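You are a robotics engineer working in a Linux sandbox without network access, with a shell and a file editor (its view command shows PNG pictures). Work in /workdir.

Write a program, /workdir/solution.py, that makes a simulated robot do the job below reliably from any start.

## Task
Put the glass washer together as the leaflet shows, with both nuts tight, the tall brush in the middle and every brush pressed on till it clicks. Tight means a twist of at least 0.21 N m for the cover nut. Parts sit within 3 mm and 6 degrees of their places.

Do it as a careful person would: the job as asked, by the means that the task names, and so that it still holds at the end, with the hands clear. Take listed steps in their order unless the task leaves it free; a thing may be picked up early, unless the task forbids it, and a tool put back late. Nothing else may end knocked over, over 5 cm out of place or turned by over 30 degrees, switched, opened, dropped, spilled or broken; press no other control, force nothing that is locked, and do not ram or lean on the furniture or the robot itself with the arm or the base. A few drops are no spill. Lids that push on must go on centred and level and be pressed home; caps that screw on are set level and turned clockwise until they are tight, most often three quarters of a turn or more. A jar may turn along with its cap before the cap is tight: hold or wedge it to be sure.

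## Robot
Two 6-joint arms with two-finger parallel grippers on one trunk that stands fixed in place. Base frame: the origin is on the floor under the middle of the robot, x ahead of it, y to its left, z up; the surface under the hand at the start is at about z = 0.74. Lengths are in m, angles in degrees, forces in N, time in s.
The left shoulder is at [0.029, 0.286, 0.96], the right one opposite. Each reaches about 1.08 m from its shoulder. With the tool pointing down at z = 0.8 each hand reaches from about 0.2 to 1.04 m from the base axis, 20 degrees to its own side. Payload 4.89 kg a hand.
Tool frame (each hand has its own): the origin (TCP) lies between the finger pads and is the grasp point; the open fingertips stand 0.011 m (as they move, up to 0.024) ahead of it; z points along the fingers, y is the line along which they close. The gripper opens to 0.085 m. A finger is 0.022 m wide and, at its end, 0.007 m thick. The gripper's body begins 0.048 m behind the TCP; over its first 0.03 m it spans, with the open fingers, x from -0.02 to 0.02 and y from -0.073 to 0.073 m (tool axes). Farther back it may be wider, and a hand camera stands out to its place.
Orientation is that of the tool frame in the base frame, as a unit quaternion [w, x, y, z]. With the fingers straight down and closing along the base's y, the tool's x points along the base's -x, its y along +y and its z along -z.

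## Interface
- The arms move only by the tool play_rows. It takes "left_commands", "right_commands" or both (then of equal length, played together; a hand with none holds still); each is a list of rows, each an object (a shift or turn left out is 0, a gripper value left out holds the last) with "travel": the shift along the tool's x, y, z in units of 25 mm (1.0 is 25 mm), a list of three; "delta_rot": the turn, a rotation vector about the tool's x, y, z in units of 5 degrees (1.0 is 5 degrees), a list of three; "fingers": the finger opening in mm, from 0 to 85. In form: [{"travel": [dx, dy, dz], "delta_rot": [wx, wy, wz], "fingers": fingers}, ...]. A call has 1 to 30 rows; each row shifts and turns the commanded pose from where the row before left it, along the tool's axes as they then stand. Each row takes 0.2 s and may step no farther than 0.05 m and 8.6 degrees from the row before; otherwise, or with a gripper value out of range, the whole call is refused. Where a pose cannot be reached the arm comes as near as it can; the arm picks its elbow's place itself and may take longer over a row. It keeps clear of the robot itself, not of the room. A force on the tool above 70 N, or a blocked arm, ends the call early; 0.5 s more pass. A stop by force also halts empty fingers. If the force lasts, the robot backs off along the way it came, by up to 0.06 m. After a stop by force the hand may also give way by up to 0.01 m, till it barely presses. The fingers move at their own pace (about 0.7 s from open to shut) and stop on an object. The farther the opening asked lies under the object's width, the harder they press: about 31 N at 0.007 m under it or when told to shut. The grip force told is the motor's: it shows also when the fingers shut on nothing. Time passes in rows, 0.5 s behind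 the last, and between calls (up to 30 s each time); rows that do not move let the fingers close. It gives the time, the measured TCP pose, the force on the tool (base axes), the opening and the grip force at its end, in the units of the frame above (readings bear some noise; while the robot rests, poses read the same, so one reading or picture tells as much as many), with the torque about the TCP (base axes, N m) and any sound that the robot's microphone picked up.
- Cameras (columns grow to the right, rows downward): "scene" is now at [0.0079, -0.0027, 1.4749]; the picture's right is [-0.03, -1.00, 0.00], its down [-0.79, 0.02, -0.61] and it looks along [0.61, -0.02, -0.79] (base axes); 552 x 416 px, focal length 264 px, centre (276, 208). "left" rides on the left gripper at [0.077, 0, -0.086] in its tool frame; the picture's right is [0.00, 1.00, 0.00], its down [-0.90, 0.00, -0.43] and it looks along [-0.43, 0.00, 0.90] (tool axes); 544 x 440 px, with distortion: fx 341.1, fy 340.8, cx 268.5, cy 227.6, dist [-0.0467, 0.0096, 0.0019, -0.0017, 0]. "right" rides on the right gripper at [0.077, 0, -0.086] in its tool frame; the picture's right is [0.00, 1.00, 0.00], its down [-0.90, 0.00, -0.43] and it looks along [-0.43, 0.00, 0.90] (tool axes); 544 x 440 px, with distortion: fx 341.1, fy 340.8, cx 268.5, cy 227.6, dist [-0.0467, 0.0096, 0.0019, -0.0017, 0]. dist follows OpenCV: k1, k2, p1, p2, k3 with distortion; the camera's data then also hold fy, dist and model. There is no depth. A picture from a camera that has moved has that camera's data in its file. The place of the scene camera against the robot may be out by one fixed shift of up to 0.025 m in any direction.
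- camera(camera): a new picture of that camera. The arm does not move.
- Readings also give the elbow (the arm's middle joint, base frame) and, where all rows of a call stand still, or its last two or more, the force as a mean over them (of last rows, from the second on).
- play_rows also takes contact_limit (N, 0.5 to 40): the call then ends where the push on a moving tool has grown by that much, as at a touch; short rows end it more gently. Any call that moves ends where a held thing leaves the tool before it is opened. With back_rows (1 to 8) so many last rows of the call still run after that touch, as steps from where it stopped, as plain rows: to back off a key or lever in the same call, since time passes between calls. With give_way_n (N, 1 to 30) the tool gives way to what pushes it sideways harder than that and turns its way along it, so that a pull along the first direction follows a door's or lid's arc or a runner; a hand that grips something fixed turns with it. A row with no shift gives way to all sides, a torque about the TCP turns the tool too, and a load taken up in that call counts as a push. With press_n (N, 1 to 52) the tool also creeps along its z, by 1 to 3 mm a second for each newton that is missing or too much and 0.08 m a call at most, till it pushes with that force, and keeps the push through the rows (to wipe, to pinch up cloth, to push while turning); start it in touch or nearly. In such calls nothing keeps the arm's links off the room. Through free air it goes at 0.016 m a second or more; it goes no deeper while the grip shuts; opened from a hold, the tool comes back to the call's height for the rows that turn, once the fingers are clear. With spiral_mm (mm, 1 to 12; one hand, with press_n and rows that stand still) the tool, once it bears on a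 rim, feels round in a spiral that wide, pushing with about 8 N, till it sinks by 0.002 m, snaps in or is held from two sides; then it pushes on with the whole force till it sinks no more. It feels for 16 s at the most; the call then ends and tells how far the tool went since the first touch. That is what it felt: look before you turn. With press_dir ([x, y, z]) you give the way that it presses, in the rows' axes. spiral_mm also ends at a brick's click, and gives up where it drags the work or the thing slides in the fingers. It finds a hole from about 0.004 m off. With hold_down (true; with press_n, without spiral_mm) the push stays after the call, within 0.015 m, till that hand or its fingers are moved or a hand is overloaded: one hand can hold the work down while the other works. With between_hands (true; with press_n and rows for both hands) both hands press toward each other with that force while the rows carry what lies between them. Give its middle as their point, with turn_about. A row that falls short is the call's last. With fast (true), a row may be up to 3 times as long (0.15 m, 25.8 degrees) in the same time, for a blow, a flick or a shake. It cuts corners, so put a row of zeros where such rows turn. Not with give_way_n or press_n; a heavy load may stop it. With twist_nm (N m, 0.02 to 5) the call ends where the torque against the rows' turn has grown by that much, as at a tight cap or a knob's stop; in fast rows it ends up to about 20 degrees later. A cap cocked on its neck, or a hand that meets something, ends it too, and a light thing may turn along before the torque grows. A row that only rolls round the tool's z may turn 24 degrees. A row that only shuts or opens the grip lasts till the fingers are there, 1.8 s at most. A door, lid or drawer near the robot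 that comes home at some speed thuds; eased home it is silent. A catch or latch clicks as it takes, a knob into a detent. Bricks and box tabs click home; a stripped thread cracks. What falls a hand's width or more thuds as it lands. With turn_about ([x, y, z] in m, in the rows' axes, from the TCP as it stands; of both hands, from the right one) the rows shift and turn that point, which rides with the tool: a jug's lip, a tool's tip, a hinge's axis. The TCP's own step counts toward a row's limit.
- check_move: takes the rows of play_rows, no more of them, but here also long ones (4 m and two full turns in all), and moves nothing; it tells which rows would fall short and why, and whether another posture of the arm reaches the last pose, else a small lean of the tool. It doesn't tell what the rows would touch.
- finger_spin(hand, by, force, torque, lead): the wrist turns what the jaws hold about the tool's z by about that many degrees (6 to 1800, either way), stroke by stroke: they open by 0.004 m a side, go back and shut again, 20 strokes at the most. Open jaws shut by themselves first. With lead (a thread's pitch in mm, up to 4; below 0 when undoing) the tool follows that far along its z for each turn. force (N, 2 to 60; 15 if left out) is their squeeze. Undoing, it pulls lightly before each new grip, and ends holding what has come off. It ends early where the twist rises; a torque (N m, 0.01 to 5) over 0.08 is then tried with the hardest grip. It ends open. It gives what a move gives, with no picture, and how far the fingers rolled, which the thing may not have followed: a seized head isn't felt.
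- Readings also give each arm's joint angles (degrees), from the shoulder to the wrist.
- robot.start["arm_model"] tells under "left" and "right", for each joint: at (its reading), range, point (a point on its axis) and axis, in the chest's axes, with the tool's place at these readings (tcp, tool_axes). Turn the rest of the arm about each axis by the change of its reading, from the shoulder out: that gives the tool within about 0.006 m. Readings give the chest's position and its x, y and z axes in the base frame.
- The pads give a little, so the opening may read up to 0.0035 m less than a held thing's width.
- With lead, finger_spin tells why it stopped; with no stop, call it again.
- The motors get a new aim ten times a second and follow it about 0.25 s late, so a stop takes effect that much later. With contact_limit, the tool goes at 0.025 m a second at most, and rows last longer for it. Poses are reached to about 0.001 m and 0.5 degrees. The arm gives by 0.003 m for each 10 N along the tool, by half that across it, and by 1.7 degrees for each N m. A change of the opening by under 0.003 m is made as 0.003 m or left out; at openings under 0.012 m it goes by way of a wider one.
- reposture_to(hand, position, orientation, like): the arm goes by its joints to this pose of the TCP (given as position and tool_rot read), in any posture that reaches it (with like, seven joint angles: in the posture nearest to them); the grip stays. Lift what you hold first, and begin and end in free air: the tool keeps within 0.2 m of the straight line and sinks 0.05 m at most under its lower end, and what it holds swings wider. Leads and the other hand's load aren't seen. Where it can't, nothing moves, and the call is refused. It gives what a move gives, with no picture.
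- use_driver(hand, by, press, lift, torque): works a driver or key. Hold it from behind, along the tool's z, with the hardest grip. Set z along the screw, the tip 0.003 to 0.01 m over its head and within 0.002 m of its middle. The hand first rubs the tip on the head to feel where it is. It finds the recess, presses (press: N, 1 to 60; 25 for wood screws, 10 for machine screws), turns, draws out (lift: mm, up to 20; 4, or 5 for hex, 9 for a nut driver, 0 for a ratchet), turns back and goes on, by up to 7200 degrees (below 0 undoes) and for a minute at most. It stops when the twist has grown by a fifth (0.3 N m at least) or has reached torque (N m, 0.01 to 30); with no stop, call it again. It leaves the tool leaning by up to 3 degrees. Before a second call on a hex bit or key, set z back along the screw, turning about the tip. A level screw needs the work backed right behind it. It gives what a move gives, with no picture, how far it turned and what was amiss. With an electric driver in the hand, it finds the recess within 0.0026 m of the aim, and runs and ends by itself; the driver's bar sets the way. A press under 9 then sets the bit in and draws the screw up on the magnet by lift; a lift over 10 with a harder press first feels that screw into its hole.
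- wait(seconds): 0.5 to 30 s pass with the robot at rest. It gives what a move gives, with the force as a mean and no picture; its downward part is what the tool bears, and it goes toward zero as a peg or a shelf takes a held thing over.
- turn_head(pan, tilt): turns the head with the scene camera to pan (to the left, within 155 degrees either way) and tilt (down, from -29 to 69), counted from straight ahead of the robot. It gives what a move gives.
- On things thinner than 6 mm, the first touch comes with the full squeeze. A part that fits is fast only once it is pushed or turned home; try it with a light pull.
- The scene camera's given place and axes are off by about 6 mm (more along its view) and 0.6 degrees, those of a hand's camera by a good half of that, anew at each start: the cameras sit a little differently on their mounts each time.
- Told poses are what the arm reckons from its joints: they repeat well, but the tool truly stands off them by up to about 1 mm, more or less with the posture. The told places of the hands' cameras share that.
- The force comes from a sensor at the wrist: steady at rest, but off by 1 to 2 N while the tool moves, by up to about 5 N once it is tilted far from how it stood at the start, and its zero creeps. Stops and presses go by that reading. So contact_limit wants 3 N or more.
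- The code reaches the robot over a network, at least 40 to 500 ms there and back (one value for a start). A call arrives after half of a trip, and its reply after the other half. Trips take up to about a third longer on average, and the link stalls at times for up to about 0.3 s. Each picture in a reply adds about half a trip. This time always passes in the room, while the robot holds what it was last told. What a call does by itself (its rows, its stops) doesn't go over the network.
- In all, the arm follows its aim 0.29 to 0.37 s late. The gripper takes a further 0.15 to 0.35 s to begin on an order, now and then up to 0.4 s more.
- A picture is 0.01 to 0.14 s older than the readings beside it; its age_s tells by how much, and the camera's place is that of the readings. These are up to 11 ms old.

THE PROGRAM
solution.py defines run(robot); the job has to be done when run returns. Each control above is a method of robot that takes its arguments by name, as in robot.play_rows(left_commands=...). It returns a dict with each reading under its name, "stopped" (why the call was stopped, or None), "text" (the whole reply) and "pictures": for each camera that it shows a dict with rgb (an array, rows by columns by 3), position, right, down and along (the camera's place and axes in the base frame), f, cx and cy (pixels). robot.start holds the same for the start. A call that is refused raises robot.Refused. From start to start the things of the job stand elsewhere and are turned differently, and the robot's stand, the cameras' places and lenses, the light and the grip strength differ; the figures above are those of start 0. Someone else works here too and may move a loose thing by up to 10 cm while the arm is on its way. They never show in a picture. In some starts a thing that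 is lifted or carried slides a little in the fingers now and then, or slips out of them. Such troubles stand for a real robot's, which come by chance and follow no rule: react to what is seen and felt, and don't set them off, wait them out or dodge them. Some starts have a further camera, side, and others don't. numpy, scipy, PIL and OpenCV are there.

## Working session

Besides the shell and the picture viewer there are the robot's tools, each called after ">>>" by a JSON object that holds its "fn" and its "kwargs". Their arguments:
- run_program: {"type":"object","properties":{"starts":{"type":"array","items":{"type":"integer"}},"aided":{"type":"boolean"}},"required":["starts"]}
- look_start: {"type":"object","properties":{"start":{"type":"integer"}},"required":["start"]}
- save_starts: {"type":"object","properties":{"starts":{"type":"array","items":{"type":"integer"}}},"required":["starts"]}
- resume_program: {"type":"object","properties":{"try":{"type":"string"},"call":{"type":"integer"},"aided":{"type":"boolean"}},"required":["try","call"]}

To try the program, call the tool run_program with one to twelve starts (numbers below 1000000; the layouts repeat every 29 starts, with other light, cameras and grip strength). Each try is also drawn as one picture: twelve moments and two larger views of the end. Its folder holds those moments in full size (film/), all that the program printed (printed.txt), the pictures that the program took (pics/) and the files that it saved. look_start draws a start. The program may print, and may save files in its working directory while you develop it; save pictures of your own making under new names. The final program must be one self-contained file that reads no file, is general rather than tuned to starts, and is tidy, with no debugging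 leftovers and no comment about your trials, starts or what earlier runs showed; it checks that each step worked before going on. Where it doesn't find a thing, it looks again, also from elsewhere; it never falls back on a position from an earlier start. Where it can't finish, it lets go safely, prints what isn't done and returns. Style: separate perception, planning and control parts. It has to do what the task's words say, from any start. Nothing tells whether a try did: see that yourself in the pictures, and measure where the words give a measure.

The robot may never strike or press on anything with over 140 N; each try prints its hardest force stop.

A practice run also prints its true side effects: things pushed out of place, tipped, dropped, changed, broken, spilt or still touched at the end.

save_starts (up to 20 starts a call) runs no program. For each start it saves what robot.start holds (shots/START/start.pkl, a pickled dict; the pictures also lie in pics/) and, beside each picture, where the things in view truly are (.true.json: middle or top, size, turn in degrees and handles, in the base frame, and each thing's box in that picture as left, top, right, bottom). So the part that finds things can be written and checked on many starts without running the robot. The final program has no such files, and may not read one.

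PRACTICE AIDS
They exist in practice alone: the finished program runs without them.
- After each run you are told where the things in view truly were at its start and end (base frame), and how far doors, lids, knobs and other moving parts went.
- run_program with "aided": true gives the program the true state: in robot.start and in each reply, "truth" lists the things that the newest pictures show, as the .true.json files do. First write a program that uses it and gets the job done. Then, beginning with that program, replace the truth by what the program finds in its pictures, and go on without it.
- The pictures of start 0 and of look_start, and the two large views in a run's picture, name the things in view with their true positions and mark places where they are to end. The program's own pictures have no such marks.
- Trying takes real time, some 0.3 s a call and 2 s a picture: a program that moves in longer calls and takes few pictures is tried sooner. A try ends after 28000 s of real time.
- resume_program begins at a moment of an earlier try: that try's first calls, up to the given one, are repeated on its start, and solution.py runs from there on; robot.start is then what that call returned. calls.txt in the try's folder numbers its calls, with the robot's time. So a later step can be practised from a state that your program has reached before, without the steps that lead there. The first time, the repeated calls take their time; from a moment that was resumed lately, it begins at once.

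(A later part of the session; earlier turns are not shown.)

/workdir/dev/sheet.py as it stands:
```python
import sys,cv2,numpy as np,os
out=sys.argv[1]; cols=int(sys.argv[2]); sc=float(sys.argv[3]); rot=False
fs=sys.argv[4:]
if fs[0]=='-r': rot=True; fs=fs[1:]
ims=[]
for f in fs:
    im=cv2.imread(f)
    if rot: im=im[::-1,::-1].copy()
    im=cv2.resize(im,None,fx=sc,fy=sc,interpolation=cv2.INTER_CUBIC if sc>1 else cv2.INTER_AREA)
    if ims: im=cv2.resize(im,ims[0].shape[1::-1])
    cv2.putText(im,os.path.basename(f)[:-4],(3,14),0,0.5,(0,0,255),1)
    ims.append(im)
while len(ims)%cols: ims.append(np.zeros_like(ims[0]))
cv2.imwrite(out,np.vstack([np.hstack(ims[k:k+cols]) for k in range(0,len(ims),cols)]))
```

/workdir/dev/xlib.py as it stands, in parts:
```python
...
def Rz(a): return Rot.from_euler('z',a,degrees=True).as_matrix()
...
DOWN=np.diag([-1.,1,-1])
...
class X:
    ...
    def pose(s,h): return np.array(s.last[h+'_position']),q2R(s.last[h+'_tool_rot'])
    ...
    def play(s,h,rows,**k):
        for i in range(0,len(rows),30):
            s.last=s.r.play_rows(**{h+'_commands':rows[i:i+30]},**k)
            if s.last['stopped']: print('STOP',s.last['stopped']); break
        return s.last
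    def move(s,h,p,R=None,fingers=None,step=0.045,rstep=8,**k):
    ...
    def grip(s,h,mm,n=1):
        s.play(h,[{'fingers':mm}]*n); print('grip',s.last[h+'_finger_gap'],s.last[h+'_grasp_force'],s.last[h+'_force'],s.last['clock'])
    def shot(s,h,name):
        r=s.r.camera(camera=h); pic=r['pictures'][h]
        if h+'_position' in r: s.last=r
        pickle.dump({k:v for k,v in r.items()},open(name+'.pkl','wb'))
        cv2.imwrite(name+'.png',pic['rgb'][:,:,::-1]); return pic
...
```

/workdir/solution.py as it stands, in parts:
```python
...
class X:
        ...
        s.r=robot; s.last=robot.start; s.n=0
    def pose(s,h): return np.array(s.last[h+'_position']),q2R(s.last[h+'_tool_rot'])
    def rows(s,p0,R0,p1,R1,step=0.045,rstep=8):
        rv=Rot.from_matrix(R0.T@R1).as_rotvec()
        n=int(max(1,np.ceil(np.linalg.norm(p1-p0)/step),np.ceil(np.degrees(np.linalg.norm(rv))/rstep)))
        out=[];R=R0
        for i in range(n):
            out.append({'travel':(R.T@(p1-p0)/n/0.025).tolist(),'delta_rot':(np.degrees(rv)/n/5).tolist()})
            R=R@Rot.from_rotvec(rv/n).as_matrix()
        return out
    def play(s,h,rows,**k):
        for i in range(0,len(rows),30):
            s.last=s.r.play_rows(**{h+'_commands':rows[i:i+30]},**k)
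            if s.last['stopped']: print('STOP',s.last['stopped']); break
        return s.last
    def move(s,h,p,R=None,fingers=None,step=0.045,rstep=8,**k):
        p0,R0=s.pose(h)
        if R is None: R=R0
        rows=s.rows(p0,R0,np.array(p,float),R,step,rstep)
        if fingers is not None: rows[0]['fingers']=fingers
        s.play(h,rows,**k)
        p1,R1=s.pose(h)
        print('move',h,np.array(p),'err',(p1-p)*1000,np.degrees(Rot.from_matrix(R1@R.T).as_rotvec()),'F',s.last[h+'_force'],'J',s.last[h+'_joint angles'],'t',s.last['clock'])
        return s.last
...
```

View /tmp/a.png

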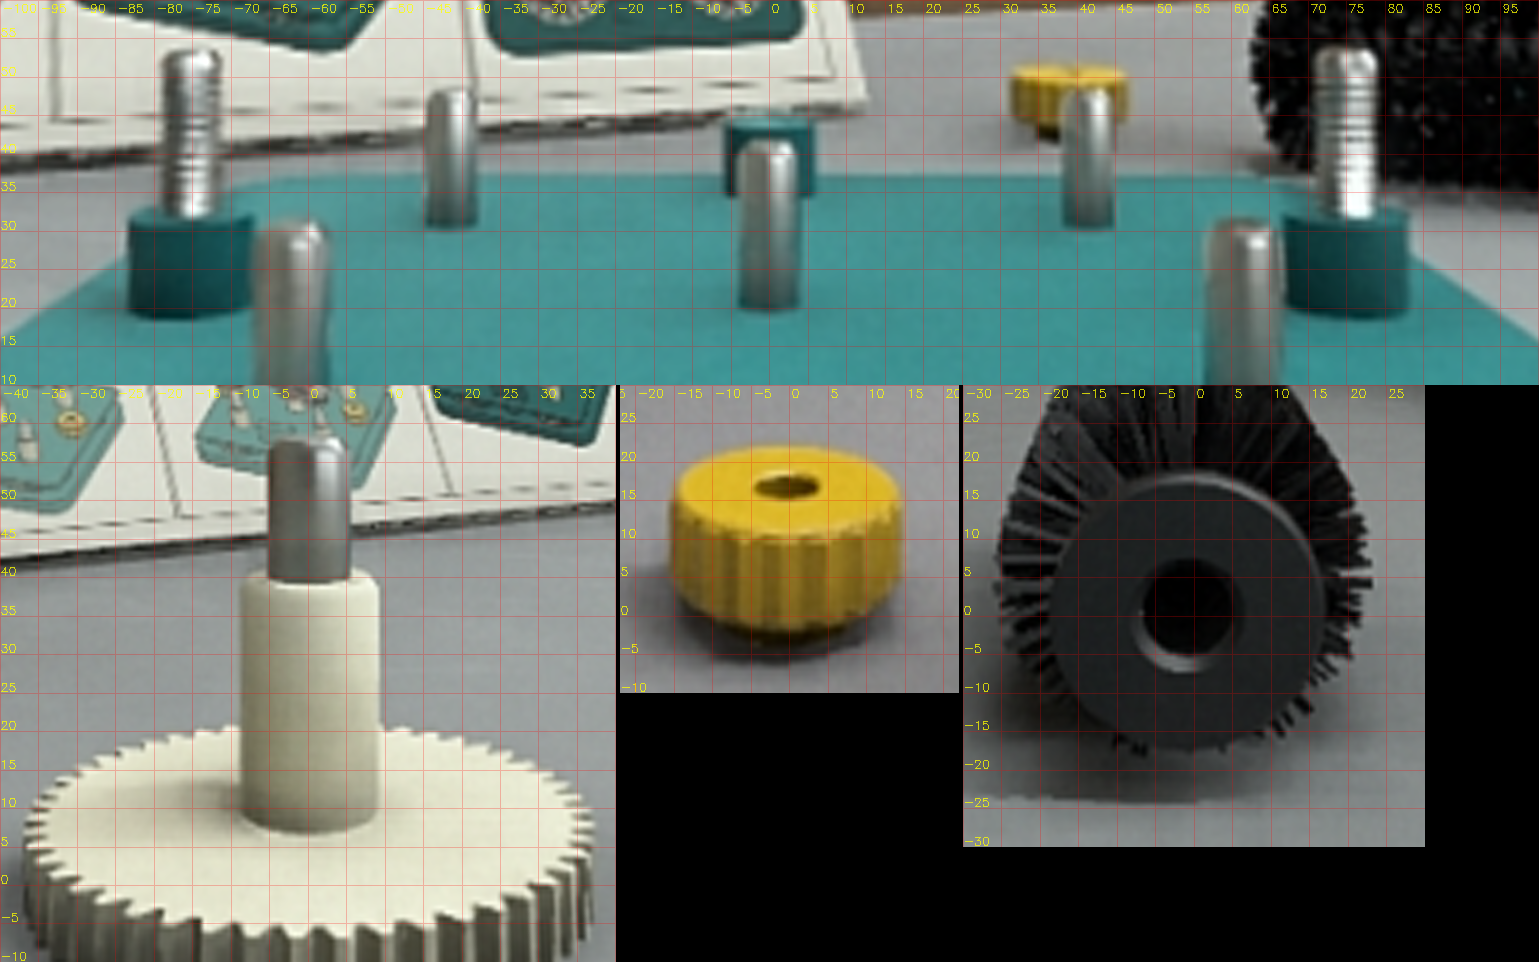

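View /tmp/b.png

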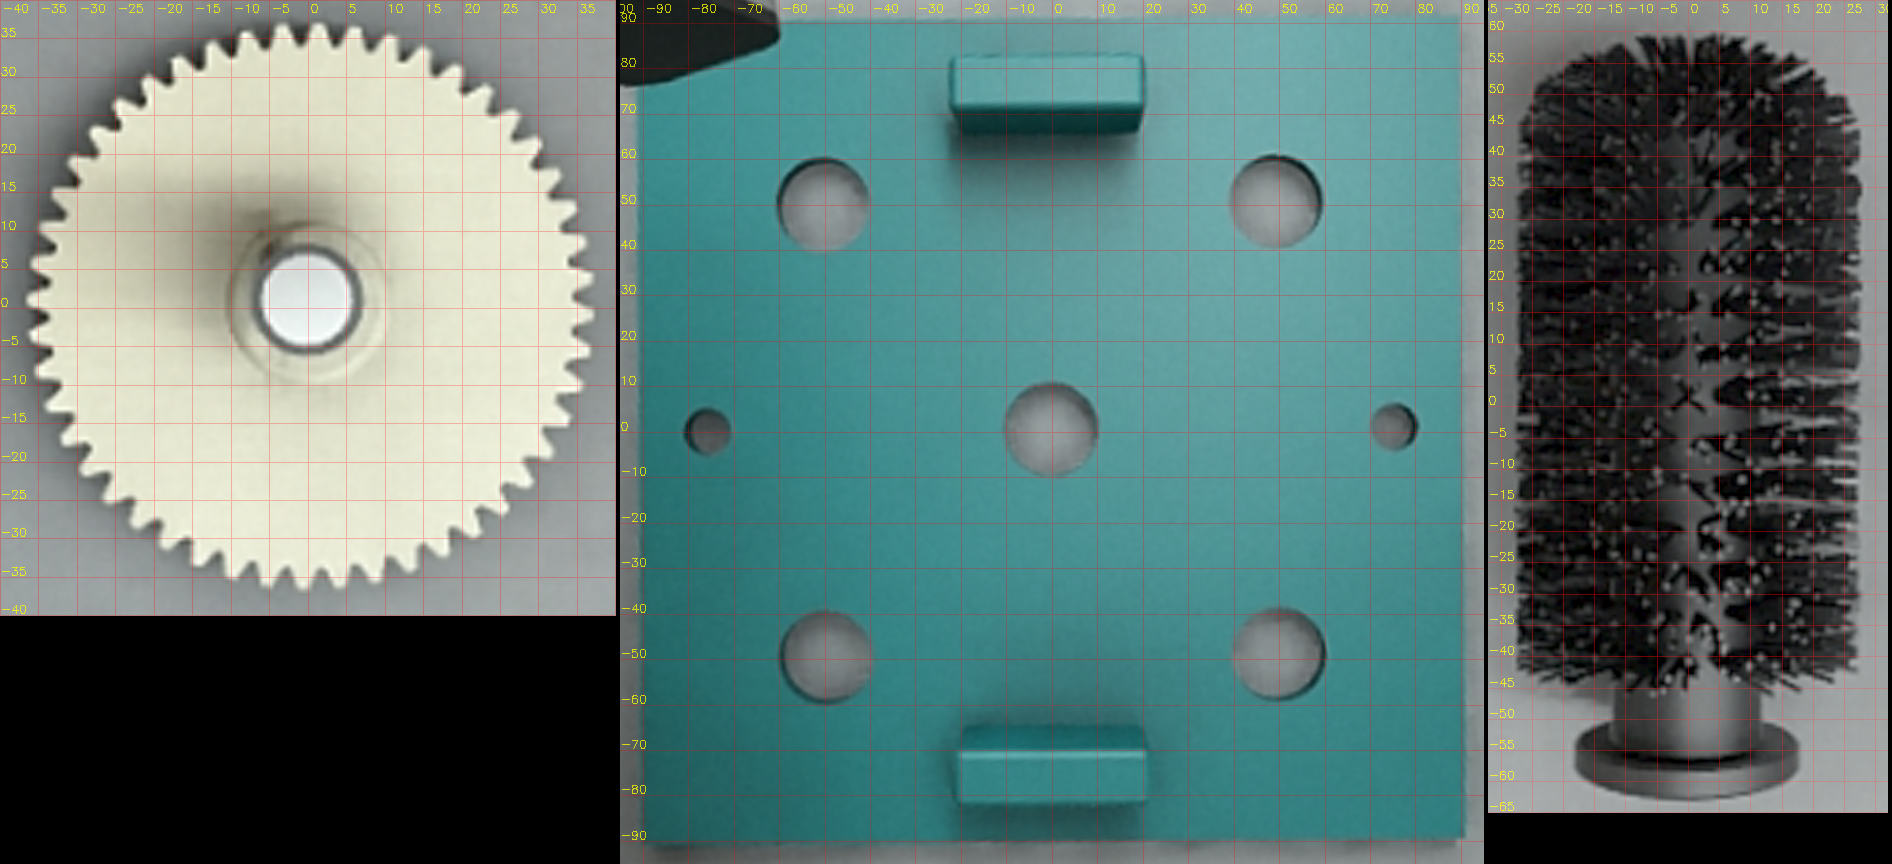

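```bash
cd /workdir; cat >> dev/xlib.py <<'E'
LOG=open('log.txt','w')
def print(*a):
    LOG.write(' '.join(str(b) for b in a)+'\n'); LOG.flush()
def extra(r):
    return {k:v for k,v in r.items() if not k.startswith(('left_','right_','chest','head','pictures','truth','text','left joints','right joints'))}
def rep(x,h,tag=''):
    r=x.last; print(tag,np.array(r[h+'_position']),'F',r[h+'_force'],'T',r[h+'_wrist_torque'],'gap',r[h+'_finger_gap'],r[h+'_grasp_force'],extra(r))
BL=np.array([0.5714,-0.0462,0.74]); YL=-112.47
BR=np.array([0.5712,-0.0451,0.74]); YR=-112.82
def onbase(h,u,v,z): return (BL if h=='left' else BR)+Rz(YL if h=='left' else YR)@np.array([u,v,z])
def fine(x,h,p,R):
    x.move(h,p,R)
    for i in range(2):
        if np.linalg.norm(x.pose(h)[0]-p)>0.0003: x.move(h,p,R)
E
cat dev/xlib.py > solution.py; cat >> solution.py <<'E'
def run(robot):
    x=X(robot); h='left'
    G=np.array([0.6053,0.2125,0.777])
    x.move(h,G+[0,0,0.08],DOWN,fingers=40)
    for i in range(3): x.play(h,[{}]); rep(x,h,'zero')
    for d in (0.0003,0.0003,0.0003,-0.0003,-0.0003,-0.0003,0.001,-0.001):
        x.play(h,[{'travel':[d/0.025,0,0]}]); rep(x,h,f'dx {d}')
    x.last=robot.wait(seconds=1); rep(x,h,'wait')
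    fine(x,h,G,DOWN); x.shot(h,'g_pre')
    x.grip(h,8); x.shot(h,'g_grip')
    x.move(h,G+[0,0,0.08],DOWN); x.last=robot.wait(seconds=1); rep(x,h,'lifted')
    P=onbase(h,0,0,0.02+0.037)
    fine(x,h,P+[0,0,0.03],DOWN); x.shot(h,'g_hover')
    for off in (0,0.001,0.002,0.003):
        fine(x,h,P+[0,off,0.026],DOWN)
        x.move(h,P+[0,off,-0.003],DOWN,contact_limit=6); rep(x,h,f'off {off}')
        x.move(h,P+[0,off,0.026],DOWN)
    fine(x,h,P+[0,0.003,0.023],DOWN)
    x.play(h,[{}]*3,press_n=8,spiral_mm=5); rep(x,h,'spiral')
    x.shot(h,'g_spiral')
    x.grip(h,40); x.move(h,P+[0,0,0.08],DOWN); x.shot(h,'g1_done'); print([t for t in x.last['truth'] if 'gear' in t['name']])
    G=np.array([0.420,0.182,0.777])
    x.move(h,G+[0,0,0.1],DOWN); fine(x,h,G,DOWN); x.grip(h,8); x.move(h,G+[0,0,0.1],DOWN)
    P=onbase(h,-0.0496,-0.0496,0.057)
    x.move(h,P+[0,0,0.08],DOWN)
    for k in range(6):
        R=Rz(k*1.5)@DOWN
        fine(x,h,P+[0,0,0.026],R)
        x.move(h,P+[0,0,-0.003],R,contact_limit=6); rep(x,h,f'mesh {k}'); x.shot(h,f'mesh{k}')
    x.grip(h,40); x.move(h,P+[0,0,0.08],DOWN); x.shot(h,'g2_done'); print([t for t in x.last['truth'] if 'gear' in t['name']])
E
```

```text
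(no output)
```

>>> {"fn": "run_program", "kwargs": {"starts": [0], "aided": true}}

```text
start 0: the program ran to its end; ended at 97 s after 89 calls; force stops 0; side effects: none; picture: runs/006_start0/film.png
truly, at the start (base frame, m): glass washer base middle [0.571, -0.046, 0.767], turned -113.0 degrees; brush gear middle [0.606, 0.212, 0.769], turned 31.0 degrees; brush gear middle [0.42, 0.182, 0.769], turned 33.0 degrees; brush gear middle [0.603, -0.405, 0.769], turned 18.0 degrees; brush gear middle [0.436, -0.252, 0.769], turned 178.0 degrees; brush gear middle [0.551, -0.252, 0.769], turned -56.0 degrees; gear cover middle [0.476, 0.398, 0.753], turned 172.0 degrees; tall brush middle [0.459, -0.461, 0.766], turned 164.0 degrees; short brush middle [0.785, -0.424, 0.766], turned -38.0 degrees; short brush middle [0.676, -0.27, 0.766], turned 37.0 degrees; short brush middle [0.673, 0.368, 0.766], turned 2.0 degrees; short brush middle [0.702, 0.51, 0.766], turned 52.0 degrees; cover nut middle [0.375, 0.091, 0.749], turned 6.0 degrees; cover nut middle [0.772, -0.213, 0.749], turned 178.0 degrees; leaflet middle [0.918, 0.031, 0.873], turned -90.0 degrees
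truly, at the end (base frame, m): glass washer base middle [0.571, -0.046, 0.767], turned -113.0 degrees; brush gear middle [0.572, -0.045, 0.789], turned 31.0 degrees; brush gear middle [0.545, 0.019, 0.789], turned 40.0 degrees; brush gear middle [0.603, -0.405, 0.769], turned 18.0 degrees; brush gear middle [0.436, -0.252, 0.769], turned 178.0 degrees; brush gear middle [0.551, -0.252, 0.769], turned -56.0 degrees; gear cover middle [0.476, 0.398, 0.753], turned 172.0 degrees; tall brush middle [0.459, -0.461, 0.766], turned 164.0 degrees; short brush middle [0.785, -0.424, 0.766], turned -38.0 degrees; short brush middle [0.676, -0.27, 0.766], turned 37.0 degrees; short brush middle [0.673, 0.368, 0.766], turned 2.0 degrees; short brush middle [0.702, 0.51, 0.766], turned 52.0 degrees; cover nut middle [0.375, 0.091, 0.749], turned 6.0 degrees; cover nut middle [0.772, -0.213, 0.749], turned 178.0 degrees; leaflet middle [0.918, 0.031, 0.873], turned -90.0 degrees
```

```bash
cd /workdir/runs/006*; cut -c1-330 log.txt | sed 's/J \[[^]]*\]//; s/move left//' | awk '{$1=$1};1'
```

```text
[0.6053 0.2125 0.857 ] err [ 0. -0.7 -0.1] [-0.1146 0. 0. ] F [-0.1, 0.0, 0.1] t 1.5
zero [0.6054 0.2123 0.8568] F [-0.2, 0.0, 0.3] T [0.0, -0.03, 0.02] gap 0.0399 0.1 {'stopped': None, 'clock': 2.5}
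zero [0.6054 0.2123 0.8568] F [0.0, 0.0, 0.4] T [0.0, 0.0, 0.01] gap 0.0399 0.1 {'stopped': None, 'clock': 3.4}
zero [0.6054 0.2123 0.8568] F [-0.3, -0.2, 0.6] T [0.02, -0.05, 0.02] gap 0.0399 0.0 {'stopped': None, 'clock': 4.4}
dx 0.0003 [0.6054 0.2123 0.8568] F [-0.1, 0.0, 0.5] T [-0.01, -0.02, 0.02] gap 0.0399 0.0 {'stopped': None, 'clock': 5.3}
dx 0.0003 [0.6042 0.2126 0.8568] F [0.0, -0.2, 0.2] T [0.03, 0.0, 0.0] gap 0.0399 0.1 {'stopped': None, 'clock': 6.3}
dx 0.0003 [0.6042 0.2126 0.8568] F [-0.1, -0.3, 0.2] T [0.03, -0.02, 0.01] gap 0.0399 0.1 {'stopped': None, 'clock': 7.2}
dx -0.0003 [0.6042 0.2126 0.8568] F [0.0, -0.2, 0.3] T [0.03, 0.01, 0.01] gap 0.0399 0.2 {'stopped': None, 'clock': 8.2}
dx -0.0003 [0.6049 0.2122 0.857 ] F [-0.2, -0.2, 0.1] T [0.03, -0.02, 0.0] gap 0.0399 0.0 {'stopped': None, 'clock': 9.2}
dx -0.0003 [0.6049 0.2121 0.8571] F [0.1, -0.2, 0.2] T [0.02, 0.01, 0.0] gap 0.0399 0.1 {'stopped': None, 'clock': 10.1}
dx 0.001 [0.604 0.2121 0.8571] F [0.0, 0.2, 0.1] T [-0.03, 0.0, 0.01] gap 0.0399 0.2 {'stopped': None, 'clock': 11.0}
dx -0.001 [0.6049 0.2123 0.8571] F [-0.1, -0.1, 0.2] T [0.01, -0.02, 0.0] gap 0.0399 0.1 {'stopped': None, 'clock': 12.0}
wait [0.6049 0.2123 0.8572] F [-0.2, -0.2, 0.2] T [0.03, -0.02, 0.0] gap 0.0399 0.0 {'stopped': None, 'clock': 13.5}
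[0.6053 0.2125 0.777 ] err [ 0.3 -0.3 0.1] [0. 0.1146 0. ] F [-0.4, 0.1, 0.8] t 14.7
[0.6053 0.2125 0.777 ] err [0.4 0.6 0.2] [0. 0. 0.] F [0.0, -0.2, 0.3] t 15.6
[0.6053 0.2125 0.777 ] err [-0.6 -0.4 0.1] [0. 0. 0.] F [-0.1, 0.2, 0.1] t 16.6
grip 0.0177 26.0 [-0.4, -0.2, 0.4] 18.3
[0.6053 0.2125 0.857 ] err [ 0.1 0.5 -0.8] [0. 0. 0.] F [-0.6, -0.1, -0.9] t 19.6
lifted [0.6055 0.2129 0.8562] F [-0.5, 0.1, -1.0] T [-0.02, -0.07, -0.01] gap 0.0177 25.1 {'stopped': None, 'clock': 21.1}
[ 0.5714 -0.0462 0.827 ] err [-0.2 -0.7 0. ] [0. 0. 0.] F [-0.2, -0.1, -0.4] t 23.1
[ 0.5714 -0.0462 0.827 ] err [-0.4 0.2 -0.3] [0. 0. 0.] F [0.0, -0.2, -0.3] t 24.0
[ 0.5714 -0.0462 0.827 ] err [0.6 0.5 0.5] [0. 0. 0.] F [-0.1, 0.1, -0.6] t 24.9
[ 0.5714 -0.0462 0.823 ] err [-0.5 -0.6 0.2] [0. 0. 0.] F [-0.4, -0.1, -0.1] t 26.0
[ 0.5714 -0.0462 0.823 ] err [ 0.6 0.3 -0.4] [0. 0. 0.] F [-0.3, -0.1, -0.5] t 26.9
[ 0.5714 -0.0462 0.823 ] err [-0.3 0.2 -0.2] [0. 0. 0.] F [0.2, -0.3, -0.4] t 27.9
STOP stopped in row 1 (left hand): the force on the tool changed by as much as was asked; the commanded pose now lies on the row's line, as far along as the tool got
[ 0.5714 -0.0462 0.794 ] err [-1.1 0.4 3. ] [0. 0.1146 0. ] F [-0.9, 0.1, 1.0] t 30.0
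off 0 [ 0.5703 -0.0458 0.797 ] F [-0.9, 0.1, 1.0] T [0.06, 0.05, 0.02] gap 0.0177 25.4 {'stopped': "stopped in row 1 (left hand): the force on the tool changed by as much as was asked; the commanded pose now lies on the row's line, as far along as the tool got", 'clock': 30.0, 'stopped in row 1 (left hand)': "the force on the t
[ 0.5714 -0.0462 0.823 ] err [ 1.3 -0.5 -0.2] [ 0.1146 -0.2292 0. ] F [-0.1, 0.2, -0.9] t 30.9
[ 0.5714 -0.0452 0.823 ] err [ 0. -0.3 -0.3] [ 0.1146 -0.2292 0. ] F [0.0, 0.0, -0.8] t 31.9
[ 0.5714 -0.0452 0.823 ] err [0.2 0.6 0.5] [-0.4584 0.3438 0. ] F [0.1, 0.0, -0.3] t 32.8
[ 0.5714 -0.0452 0.823 ] err [-0.2 -0.3 0.1] [ 0.1146 -0.2292 0. ] F [0.2, -0.1, -0.9] t 33.7
STOP stopped in row 1 (left hand): the force on the tool changed by as much as was asked; the commanded pose now lies on the row's line, as far along as the tool got
[ 0.5714 -0.0452 0.794 ] err [-0.8 -0.4 3.3] [0.1146 0.1146 0. ] F [-1.0, 0.2, 1.1] t 35.8
off 0.001 [ 0.5706 -0.0456 0.7973] F [-1.0, 0.2, 1.1] T [-0.03, 0.07, 0.0] gap 0.0177 25.2 {'stopped': "stopped in row 1 (left hand): the force on the tool changed by as much as was asked; the commanded pose now lies on the row's line, as far along as the tool got", 'clock': 35.8, 'stopped in row 1 (left hand)': "the force on t
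[ 0.5714 -0.0452 0.823 ] err [ 0. 0.9 -0.5] [ 0.1146 -0.1146 0. ] F [0.0, 0.0, -1.2] t 36.8
[ 0.5714 -0.0442 0.823 ] err [-0.2 -0.2 0.5] [ 0.1146 -0.1146 0. ] F [-0.1, -0.2, -1.1] t 37.7
[ 0.5714 -0.0442 0.823 ] err [ 0.8 -0.1 -0.2] [-0.3438 0. 0. ] F [-0.5, -0.3, -0.4] t 39.0
[ 0.5714 -0.0442 0.823 ] err [-0.3 -0.1 -0.2] [0.1146 0. 0. ] F [-0.2, 0.0, -0.6] t 39.9
STOP stopped in row 1 (left hand): the force on the tool changed by as much as was asked; the commanded pose now lies on the row's line, as far along as the tool got
[ 0.5714 -0.0442 0.794 ] err [-0.8 -1.2 20.5] [-0.1146 0.2292 0. ] F [-0.3, -0.2, -0.7] t 41.3
off 0.002 [ 0.5706 -0.0454 0.8145] F [-0.3, -0.2, -0.7] T [0.02, -0.01, 0.0] gap 0.0177 25.7 {'stopped': "stopped in row 1 (left hand): the force on the tool changed by as much as was asked; the commanded pose now lies on the row's line, as far along as the tool got", 'clock': 41.3, 'stopped in row 1 (left hand)': "the force on
[ 0.5714 -0.0442 0.823 ] err [0.3 1.2 0.3] [ 0. 0.1146 -0.1146] F [-0.3, 0.2, -0.9] t 42.2
[ 0.5714 -0.0432 0.823 ] err [0.3 0.1 0.4] [-0.1146 0.1146 0. ] F [0.2, 0.3, -0.7] t 43.2
[ 0.5714 -0.0432 0.823 ] err [0.2 0.1 0.2] [ 0.4584 -0.3438 0. ] F [-0.2, 0.1, -1.1] t 44.1
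[ 0.5714 -0.0432 0.823 ] err [ 0.2 -0.7 -0.3] [ 0. 0.1146 -0.1146] F [-0.3, 0.1, -0.9] t 45.1
STOP stopped in row 1 (left hand): the force on the tool changed by as much as was asked; the commanded pose now lies on the row's line, as far along as the tool got
[ 0.5714 -0.0432 0.794 ] err [-0.3 -1.3 22.6] [-0.1146 0.2292 -0.1146] F [-0.6, -0.6, -0.2] t 46.4
off 0.003 [ 0.5711 -0.0445 0.8166] F [-0.6, -0.6, -0.2] T [-0.04, 0.01, -0.01] gap 0.0177 25.6 {'stopped': "stopped in row 1 (left hand): the force on the tool changed by as much as was asked; the commanded pose now lies on the row's line, as far along as the tool got", 'clock': 46.4, 'stopped in row 1 (left hand)': "the force
[ 0.5714 -0.0432 0.823 ] err [-0.1 0.9 0.6] [-0.1146 -0.3438 0.3438] F [-0.4, 0.3, -0.8] t 47.3
[ 0.5714 -0.0432 0.82 ] err [ 0. -0.1 0.1] [-0.1146 0.3438 -0.2292] F [-0.1, 0.3, -0.2] t 48.3
STOP stopped in row 3 (left hand): it sank and bears again, or is held from two sides; the commanded pose is now the measured one
spiral [ 0.5702 -0.0453 0.7971] F [0.0, 0.1, 1.6] T [0.02, 0.02, 0.01] gap 0.0177 25.1 {'stopped': 'stopped in row 3 (left hand): it sank and bears again, or is held from two sides; the commanded pose is now the measured one', 'clock': 52.1, 'the left tool went since the first touch': [-0.0004, -0.0005, -0.0181], 'stopped in ro
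grip 0.0396 0.1 [-0.1, 0.2, 0.4] 53.7
[ 0.5714 -0.0462 0.877 ] err [ 0.3 0.4 -0.4] [ 0. 0.2292 -0.2292] F [0.1, 0.3, 0.2] t 54.9
[{'name': 'brush gear', 'centre': [0.572, -0.045, 0.789], 'size': [0.069, 0.069, 0.058], 'yaw': 31.0, 'tilt': 0, 'foot_top_z': [0.76, 0.818]}, {'name': 'brush gear', 'centre': [0.42, 0.182, 0.769], 'size': [0.069, 0.069, 0.058], 'yaw': 33.0, 'tilt': 0, 'foot_top_z': [0.74, 0.798]}, {'name': 'brush gear', 'centre': [0.603, -0.405
[0.42 0.182 0.877] err [-1.3 -1.4 -0.7] [-0.2292 -0.3438 0.1146] F [-0.3, 0.1, 0.2] t 57.2
[0.42 0.182 0.777] err [-0.3 0.9 1.1] [0.1146 0.2292 0.1146] F [0.1, -0.3, 0.3] t 58.5
[0.42 0.182 0.777] err [ 0.6 -0.1 -0.7] [0.1146 0.1146 0.1146] F [-0.2, -0.1, 0.1] t 59.4
[0.42 0.182 0.777] err [-0.4 0.1 0.2] [ 0.1146 -0.3438 0.1146] F [-0.2, -0.2, 0.0] t 60.6
grip 0.0177 27.7 [0.0, 0.1, 0.0] 62.2
[0.42 0.182 0.877] err [-0.2 -0.1 -0.4] [ 0. 0.1146 -0.2292] F [-0.4, 0.3, -1.2] t 63.5
[0.5445 0.0186 0.877 ] err [-0.2227 -0.1915 0.3 ] [ 0. 0.1146 -0.2292] F [-0.4, 0.2, -0.6] t 65.2
[0.5445 0.0186 0.823 ] err [0.9773 0.2085 0.2 ] [-0.1146 0. 0.3438] F [-0.1, 0.4, -0.2] t 66.4
[0.5445 0.0186 0.823 ] err [-0.0227 0.3085 -0.2 ] [-0.1146 0. -0.2292] F [-0.1, 0.2, -0.3] t 67.3
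[0.5445 0.0186 0.823 ] err [0.0773 0.2085 0.6 ] [-0.1146 0. 0.3438] F [0.1, 0.1, -0.4] t 68.3
STOP stopped in row 1 (left hand): the force on the tool changed by as much as was asked; the commanded pose now lies on the row's line, as far along as the tool got
[0.5445 0.0186 0.794 ] err [0.1773 0.0085 3.1 ] [ 0. 0. -0.2292] F [0.1, 0.3, 0.8] t 70.4
mesh 0 [0.5447 0.0186 0.7971] F [0.1, 0.3, 0.8] T [0.01, 0.01, 0.01] gap 0.0177 28.6 {'stopped': "stopped in row 1 (left hand): the force on the tool changed by as much as was asked; the commanded pose now lies on the row's line, as far along as the tool got", 'clock': 70.4, 'stopped in row 1 (left hand)': "the force on the tool
[0.5445 0.0186 0.823 ] err [-0.2227 0.0085 -0. ] [ 0.3452 -0.1101 -0.125 ] F [0.0, 0.1, -0.7] t 71.4
STOP stopped in row 1 (left hand): the force on the tool changed by as much as was asked; the commanded pose now lies on the row's line, as far along as the tool got
[0.5445 0.0186 0.794 ] err [-0.1227 0.1085 3.1 ] [ 0. 0. -0.125] F [-0.4, 0.8, 0.2] t 73.5
mesh 1 [0.5444 0.0187 0.7971] F [-0.4, 0.8, 0.2] T [-0.07, -0.06, 0.01] gap 0.0177 27.7 {'stopped': "stopped in row 1 (left hand): the force on the tool changed by as much as was asked; the commanded pose now lies on the row's line, as far along as the tool got", 'clock': 73.5, 'stopped in row 1 (left hand)': "the force on the t
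[0.5445 0.0186 0.823 ] err [-0.3227 0.1085 -0.7 ] [0. 0. 0.4367] F [-0.2, 0.3, -1.2] t 74.5
[0.5445 0.0186 0.823 ] err [-0.2227 -0.6915 0.8 ] [ 0. 0. -0.1358] F [0.0, 0.1, -0.9] t 75.5
[0.5445 0.0186 0.823 ] err [ 0.4773 -0.0915 -0.4 ] [ 0. 0. -0.1358] F [-0.3, 0.1, -0.7] t 76.4
STOP stopped in row 1 (left hand): the force on the tool changed by as much as was asked; the commanded pose now lies on the row's line, as far along as the tool got
[0.5445 0.0186 0.794 ] err [0.2773 0.1085 3. ] [ 0. 0. -0.1358] F [-0.6, 0.2, 0.8] t 78.5
mesh 2 [0.5448 0.0187 0.797 ] F [-0.6, 0.2, 0.8] T [0.03, -0.02, 0.01] gap 0.0177 28.5 {'stopped': "stopped in row 1 (left hand): the force on the tool changed by as much as was asked; the commanded pose now lies on the row's line, as far along as the tool got", 'clock': 78.5, 'stopped in row 1 (left hand)': "the force on the to
[0.5445 0.0186 0.823 ] err [-0.1227 0.2085 -0.3 ] [0. 0. 0.4293] F [-0.2, 0.3, -1.1] t 79.6
[0.5445 0.0186 0.823 ] err [-0.1227 0.3085 0.6 ] [ 0. 0. -0.1433] F [-0.3, -0.1, -0.9] t 80.5
[0.5445 0.0186 0.823 ] err [-0.1227 -0.4915 -0.3 ] [ 0. 0. -0.1433] F [-0.1, 0.6, -0.7] t 81.5
STOP stopped in row 1 (left hand): the force on the tool changed by as much as was asked; the commanded pose now lies on the row's line, as far along as the tool got
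[0.5445 0.0186 0.794 ] err [ 0.1773 -0.0915 3.1 ] [ 0. 0. -0.1433] F [-0.8, 0.5, 0.7] t 83.7
mesh 3 [0.5447 0.0185 0.7971] F [-0.8, 0.5, 0.7] T [0.0, -0.08, 0.01] gap 0.0177 28.3 {'stopped': "stopped in row 1 (left hand): the force on the tool changed by as much as was asked; the commanded pose now lies on the row's line, as far along as the tool got", 'clock': 83.7, 'stopped in row 1 (left hand)': "the force on the too
[0.5445 0.0186 0.823 ] err [-0.2227 0.1085 -0.7 ] [0. 0. 0.3088] F [-0.3, 0.4, -1.0] t 84.7
[0.5445 0.0186 0.823 ] err [-0.2227 0.1085 0.8 ] [ 0. 0. -0.1551] F [-0.2, 0.2, -1.0] t 85.7
[0.5445 0.0186 0.823 ] err [ 0.9773 0.0085 -0.5 ] [-0.1145 -0.006 0.3088] F [0.3, -0.1, -0.5] t 86.6
STOP stopped in row 1 (left hand): the force on the tool changed by as much as was asked; the commanded pose now lies on the row's line, as far along as the tool got
[0.5445 0.0186 0.794 ] err [-0.2227 -0.1915 2.8 ] [ 0. 0. -0.1551] F [-0.5, 0.6, 0.7] t 88.8
mesh 4 [0.5443 0.0184 0.7968] F [-0.5, 0.6, 0.7] T [-0.05, -0.05, 0.01] gap 0.0177 28.0 {'stopped': "stopped in row 1 (left hand): the force on the tool changed by as much as was asked; the commanded pose now lies on the row's line, as far along as the tool got", 'clock': 88.8, 'stopped in row 1 (left hand)': "the force on the t
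[0.5445 0.0186 0.823 ] err [-0.4227 0.0085 -0.4 ] [-0.0075 0.1143 -0.0471] F [-0.3, 0.1, -1.0] t 89.8
[0.5445 0.0186 0.823 ] err [-0.4227 0.0085 -0.2 ] [-0.0075 0.1143 -0.0471] F [-0.3, 0.1, -0.9] t 90.8
[0.5445 0.0186 0.823 ] err [ 0.7773 -0.1915 1. ] [-0.0075 0.1143 -0.0471] F [-0.3, -0.2, -0.9] t 91.7
STOP stopped in row 1 (left hand): the force on the tool changed by as much as was asked; the commanded pose now lies on the row's line, as far along as the tool got
[0.5445 0.0186 0.794 ] err [-0.2227 -0.0915 3.1 ] [-0.0844 -0.4648 -0.0471] F [-0.4, 0.5, 0.8] t 93.8
mesh 5 [0.5443 0.0185 0.7971] F [-0.4, 0.5, 0.8] T [-0.04, -0.02, 0.02] gap 0.0177 28.2 {'stopped': "stopped in row 1 (left hand): the force on the tool changed by as much as was asked; the commanded pose now lies on the row's line, as far along as the tool got", 'clock': 93.8, 'stopped in row 1 (left hand)': "the force on the t
grip 0.0396 0.1 [0.1, 0.3, 0.1] 95.3
[0.5445 0.0186 0.877 ] err [ 0.3773 -0.0915 0.1 ] [0.2292 0.2292 0.3438] F [0.0, 0.1, -0.3] t 96.4
[{'name': 'brush gear', 'centre': [0.572, -0.045, 0.789], 'size': [0.069, 0.069, 0.058], 'yaw': 31.0, 'tilt': 0, 'foot_top_z': [0.76, 0.818]}, {'name': 'brush gear', 'centre': [0.545, 0.019, 0.789], 'size': [0.069, 0.069, 0.058], 'yaw': 40.0, 'tilt': 0, 'foot_top_z': [0.76, 0.818]}, {'name': 'brush gear', 'centre': [0.603, -0.40
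```

```bash
cd /workdir; cat > dev/xlib.py <<'E'
import numpy as np, cv2, pickle, time
from scipy.spatial.transform import Rotation as Rot
np.set_printoptions(suppress=True, precision=4, linewidth=160)
def q2R(q): return Rot.from_quat([q[1],q[2],q[3],q[0]]).as_matrix()
def R2q(R):
    x,y,z,w=Rot.from_matrix(R).as_quat(); return [float(w),float(x),float(y),float(z)]
def Rz(a): return Rot.from_euler('z',a,degrees=True).as_matrix()
def Ry(a): return Rot.from_euler('y',a,degrees=True).as_matrix()
def Rx(a): return Rot.from_euler('x',a,degrees=True).as_matrix()
DOWN=np.diag([-1.,1,-1])
CAM=np.array([0.077,0,-0.086])
LOG=open('log.txt','w')
def print(*a):
    LOG.write(' '.join(str(b) for b in a)+'\n'); LOG.flush()
def extra(r):
    return {k:v for k,v in r.items() if v is not None and not k.startswith(('left_','right_','chest','head','pictures','truth','text','left joints','right joints','stopped in','clock'))}
BL=np.array([0.5714,-0.0462,0.74]); YL=-112.47
BR=np.array([0.5712,-0.0451,0.74]); YR=-112.82
def onbase(h,u,v,z): return (BL if h=='left' else BR)+Rz(YL if h=='left' else YR)@np.array([u,v,z])
def TR(yaw,pitch=0): return Rz(yaw)@Ry(-pitch)@DOWN
class X:
    def __init__(s,robot):
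        s.r=robot; s.last=robot.start; s.cmd={h:s.pose(h) for h in('left','right')}
    def pose(s,h): return np.array(s.last[h+'_position']),q2R(s.last[h+'_tool_rot'])
    def rep(s,h,tag=''):
        r=s.last; print(tag,np.array(r[h+'_position']),'F',r[h+'_force'],'T',r[h+'_wrist_torque'],'gap',r[h+'_finger_gap'],r[h+'_grasp_force'],'t',r['clock'],extra(r) or '')
    def truth(s,name):
        print([(t['centre'],t['yaw'],t['tilt'],t['foot_top_z']) for t in s.last['truth'] if name in t['name']])
    def rows(s,p0,R0,p1,R1,step=0.045,rstep=8):
        rv=Rot.from_matrix(R0.T@R1).as_rotvec()
        n=int(max(1,np.ceil(np.linalg.norm(p1-p0)/step),np.ceil(np.degrees(np.linalg.norm(rv))/rstep)))
        out=[];R=R0
        for i in range(n):
            out.append({'travel':(R.T@(p1-p0)/n/0.025).tolist(),'delta_rot':(np.degrees(rv)/n/5).tolist()})
            R=R@Rot.from_rotvec(rv/n).as_matrix()
        return out
    def play(s,h,rows,**k):
        for i in range(0,len(rows),30):
            s.last=s.r.play_rows(**{h+'_commands':rows[i:i+30]},**k)
            if s.last['stopped']: break
        if 'press_n' in k: s.cmd[h]=s.pose(h)
        return s.last
    def move(s,h,p,R=None,fingers=None,step=0.045,rstep=8,**k):
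        p0,R0=s.cmd[h]; p=np.array(p,float)
        if R is None: R=R0
        rows=s.rows(p0,R0,p,R,step,rstep)
        if fingers is not None: rows[0]['fingers']=fingers
        s.play(h,rows,**k)
        p1,R1=s.pose(h)
        if 'press_n' in k: return
        if s.last['stopped']:
            if "row's line" in s.last['stopped']:
                d=(p-p0)/np.linalg.norm(p-p0); s.cmd[h]=(p0+d*((p1-p0)@d),R)
            else: s.cmd[h]=(p1,R1); s.rep(h,'STOP')
        else:
            s.cmd[h]=(p,R)
            if np.linalg.norm(p1-p)>0.0015: print('move err',h,p,(p1-p)*1000,np.degrees(Rot.from_matrix(R1@R.T).as_rotvec()),s.last[h+'_joint angles'],extra(s.last))
        return s.last
    def grip(s,h,mm,n=1):
        s.play(h,[{'fingers':mm}]*n)
    def shot(s,h,name):
        r=s.r.camera(camera=h); pic=r['pictures'][h]; s.last=r
        pickle.dump({k:v for k,v in r.items()},open(name+'.pkl','wb'))
        cv2.imwrite(name+'.png',pic['rgb'][:,:,::-1]); return pic
    def look(s,h,target,dist,yaw,pitch,name=None):
        R=TR(yaw,pitch)
        al=R@np.array([-0.43,0,0.903])
        s.move(h,np.array(target)-al*dist-R@CAM,R)
        if name: return s.shot(h,name)
    def wait(s,t=1): s.last=s.r.wait(seconds=t)
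E
cat dev/xlib.py > solution.py; cat >> solution.py <<'E'
def run(robot):
    x=X(robot)
    for h,g,uv in [('left',[0.6053,0.2125],(0,0)),('left',[0.42,0.182],(-1,-1)),('right',[0.603,-0.405],(1,1)),('right',[0.436,-0.252],(1,-1)),('right',[0.551,-0.252],(-1,1))]:
        G=np.r_[g,0.777]
        x.move(h,G+[0,0,0.12],DOWN,fingers=40); x.move(h,G); x.grip(h,8); x.move(h,G+[0,0,0.12])
        P=onbase(h,uv[0]*0.0496,uv[1]*0.0496,0.057)
        x.move(h,P+[0,0,0.1]); x.move(h,P+[0,0,0.026]); x.shot(h,f'gh{uv[0]}{uv[1]}')
        x.move(h,P+[0,0,-0.003],contact_limit=6); x.rep(h,'gear')
        if x.pose(h)[0][2]>P[2]+0.002: x.play(h,[{}]*3,press_n=8,spiral_mm=5); x.rep(h,'spiral')
        x.grip(h,36); x.move(h,P+[0,0,0.1],DOWN)
        if uv==(-1,-1): x.move(h,[0.5,0.35,1.0])
    x.look('right',BL+[0,0,0.03],0.26,0,-15,'gears_done'); x.truth('gear')
    x.move('right',[0.55,-0.35,1.0],DOWN)
    h='left'
    # cover: centre from the picture
    C=np.array([0.4755,0.398,0.74])+Rz(172)@np.array([-0.0004,0.0005,0]); yc=172.3-180
    rib=C+Rz(yc)@np.array([0,0.07,0.031])
    x.move(h,rib+[0,0,0.1],TR(yc),fingers=36); x.move(h,rib); x.shot(h,'c_pre'); x.grip(h,0); x.rep(h,'rib')
    x.move(h,rib+[0,0,0.1]); x.wait(); x.rep(h,'cover up'); x.shot(h,'c_up'); x.truth('cover')
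    yb=YL+180
    P=BL+Rz(yb)@np.array([0,0.07,0.031+0.032])
    x.move(h,P+[0,0,0.08],TR(yb)); x.move(h,P+[0,0,0.052]); x.shot(h,'c_hover'); x.truth('gear cover')
    x.move(h,P+[0,0,0.03],contact_limit=5); x.rep(h,'c1'); x.shot(h,'c_mid')
    x.move(h,P+[0,0,-0.003],contact_limit=5); x.rep(h,'c2'); x.shot(h,'c_down'); x.truth('gear cover')
    x.grip(h,30); x.move(h,P+[0,0,0.1]);  x.look(h,BL+[0,0,0.03],0.26,0,-15,'cover_done'); x.truth('gear')
E
```

```text
(no output)
```

>>> {"fn": "run_program", "kwargs": {"starts": [0], "aided": true}}

```text
start 0: the program ran to its end; ended at 105 s after 73 calls; force stops 0; side effects: none; picture: runs/007_start0/film.png
truly, at the start (base frame, m): glass washer base middle [0.571, -0.046, 0.767], turned -113.0 degrees; brush gear middle [0.606, 0.212, 0.769], turned 31.0 degrees; brush gear middle [0.42, 0.182, 0.769], turned 33.0 degrees; brush gear middle [0.603, -0.405, 0.769], turned 18.0 degrees; brush gear middle [0.436, -0.252, 0.769], turned 178.0 degrees; brush gear middle [0.551, -0.252, 0.769], turned -56.0 degrees; gear cover middle [0.476, 0.398, 0.753], turned 172.0 degrees; tall brush middle [0.459, -0.461, 0.766], turned 164.0 degrees; short brush middle [0.785, -0.424, 0.766], turned -38.0 degrees; short brush middle [0.676, -0.27, 0.766], turned 37.0 degrees; short brush middle [0.673, 0.368, 0.766], turned 2.0 degrees; short brush middle [0.702, 0.51, 0.766], turned 52.0 degrees; cover nut middle [0.375, 0.091, 0.749], turned 6.0 degrees; cover nut middle [0.772, -0.213, 0.749], turned 178.0 degrees; leaflet middle [0.918, 0.031, 0.873], turned -90.0 degrees
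truly, at the end (base frame, m): glass washer base middle [0.571, -0.046, 0.767], turned -113.0 degrees; brush gear middle [0.571, -0.046, 0.789], turned 31.0 degrees; brush gear middle [0.545, 0.019, 0.789], turned 33.0 degrees; brush gear middle [0.598, -0.11, 0.789], turned 18.0 degrees; brush gear middle [0.506, -0.072, 0.789], turned 178.0 degrees; brush gear middle [0.637, -0.019, 0.789], turned -56.0 degrees; gear cover middle [0.571, -0.045, 0.785], turned -113.0 degrees; tall brush middle [0.459, -0.461, 0.766], turned 164.0 degrees; short brush middle [0.785, -0.424, 0.766], turned -38.0 degrees; short brush middle [0.676, -0.27, 0.766], turned 37.0 degrees; cover nut middle [0.375, 0.091, 0.749], turned 6.0 degrees; cover nut middle [0.772, -0.213, 0.749], turned 178.0 degrees; leaflet middle [0.918, 0.031, 0.873], turned -90.0 degrees
```

```bash
cd /workdir/runs/007*; cut -c1-330 log.txt | sed "s/{'stopped': \"stopped in row . (.* hand): the force on the tool changed.*/TOUCH/"; tail -1 calls.txt; python3 ../../dev/sheet.py /tmp/a.png 3 1.1 -r gh-11.png gears_done.png c_pre.png c_hover.png c_down.png cover_done.png
```

```text
gear [ 0.5708 -0.0461  0.814 ] F [-3.1, 0.6, -1.1] T [0.04, 0.07, 0.0] gap 0.0177 25.7 t 11.0 TOUCH
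spiral [ 0.5694 -0.0455  0.7971] F [0.9, -0.5, 1.2] T [0.02, -0.05, -0.02] gap 0.0177 25.3 t 19.0 {'stopped': 'stopped in row 3 (left hand): it sank and bears again, or is held from two sides; the commanded pose is now the measured one', 'the left tool went since the first touch': [-0.0012, 0.0004, 0.0]}
gear [0.5443 0.0187 0.7974] F [-0.7, 0.3, 1.1] T [0.03, -0.02, 0.01] gap 0.0177 28.6 t 33.4 TOUCH
move err left [0.5  0.35 1.  ] [-1.2 -0.9  0.1] [ 0.     -0.1146  0.1146] [-8.4, -5.7, 0.0, 116.8, 111.2, 89.9, -8.3] {}
gear [ 0.5976 -0.1097  0.7972] F [-0.2, -0.9, 1.6] T [0.17, -0.04, 0.02] gap 0.0177 28.0 t 50.4 TOUCH
gear [ 0.5059 -0.0718  0.7977] F [0.1, -0.8, 1.6] T [0.14, 0.01, 0.02] gap 0.018 30.8 t 64.2 TOUCH
gear [ 0.6357 -0.0188  0.7974] F [0.5, -0.6, 1.5] T [0.11, 0.08, 0.01] gap 0.0177 26.3 t 78.2 TOUCH
[([0.571, -0.046, 0.789], 31.0, 0, [0.76, 0.818]), ([0.545, 0.019, 0.789], 33.0, 0, [0.76, 0.818]), ([0.598, -0.11, 0.789], 18.0, 0, [0.76, 0.818]), ([0.506, -0.072, 0.789], 178.0, 0, [0.76, 0.818]), ([0.637, -0.019, 0.789], -56.0, 0, [0.76, 0.818]), ([0.476, 0.398, 0.753], 172.0, 0, [0.74, 0.766])]
move err left [0.4852 0.4668 0.871 ] [-1.1056 -0.218   1.1   ] [-0.0077 -0.1143 -0.0958] [-24.6, 2.8, 0.0, 130.8, 133.7, 89.9, -32.4] {}
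move err left [0.4852 0.4668 0.771 ] [-0.9056  0.582   1.2   ] [ 0.1066 -0.122   0.0185] [-24.6, 17.8, 0.0, 135.7, 153.6, 90.1, -32.3] {}
rib [0.4842 0.4673 0.7722] F [0.4, 0.3, 0.3] T [-0.01, 0.08, 0.0] gap 0.012 30.7 t 88.8 
move err left [0.4852 0.4668 0.871 ] [-1.6056 -0.418   0.5   ] [ 0.3352 -0.1374  0.0185] [-24.4, 2.8, 0.0, 131.0, 134.1, 90.3, -32.2] {}
cover up [0.4838 0.4665 0.8718] F [0.1, 0.1, -2.0] T [0.1, 0.0, -0.01] gap 0.012 30.4 t 91.7 
[([0.475, 0.397, 0.852], 172.0, 0, [0.839, 0.866]), ([0.375, 0.091, 0.749], 6.0, 0, [0.74, 0.757]), ([0.772, -0.213, 0.749], 178.0, 0, [0.74, 0.757])]
[([0.572, -0.045, 0.836], -113.0, 0, [0.822, 0.849])]
c1 [ 0.5061 -0.0192  0.8322] F [-0.1, 0.0, -1.4] T [0.04, 0.1, 0.02] gap 0.012 30.8 t 97.4 
c2 [ 0.5064 -0.0195  0.8043] F [-0.1, 0.4, -1.3] T [0.01, 0.05, 0.01] gap 0.012 30.8 t 99.8 TOUCH
[([0.571, -0.045, 0.785], -113.0, 0, [0.772, 0.798])]
[([0.571, -0.046, 0.789], 31.0, 0, [0.76, 0.818]), ([0.545, 0.019, 0.789], 33.0, 0, [0.76, 0.818]), ([0.598, -0.11, 0.789], 18.0, 0, [0.76, 0.818]), ([0.506, -0.072, 0.789], 178.0, 0, [0.76, 0.818]), ([0.637, -0.019, 0.789], -56.0, 0, [0.76, 0.818]), ([0.571, -0.045, 0.785], -113.0, 0, [0.772, 0.798])]
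73 105.3 s camera
```

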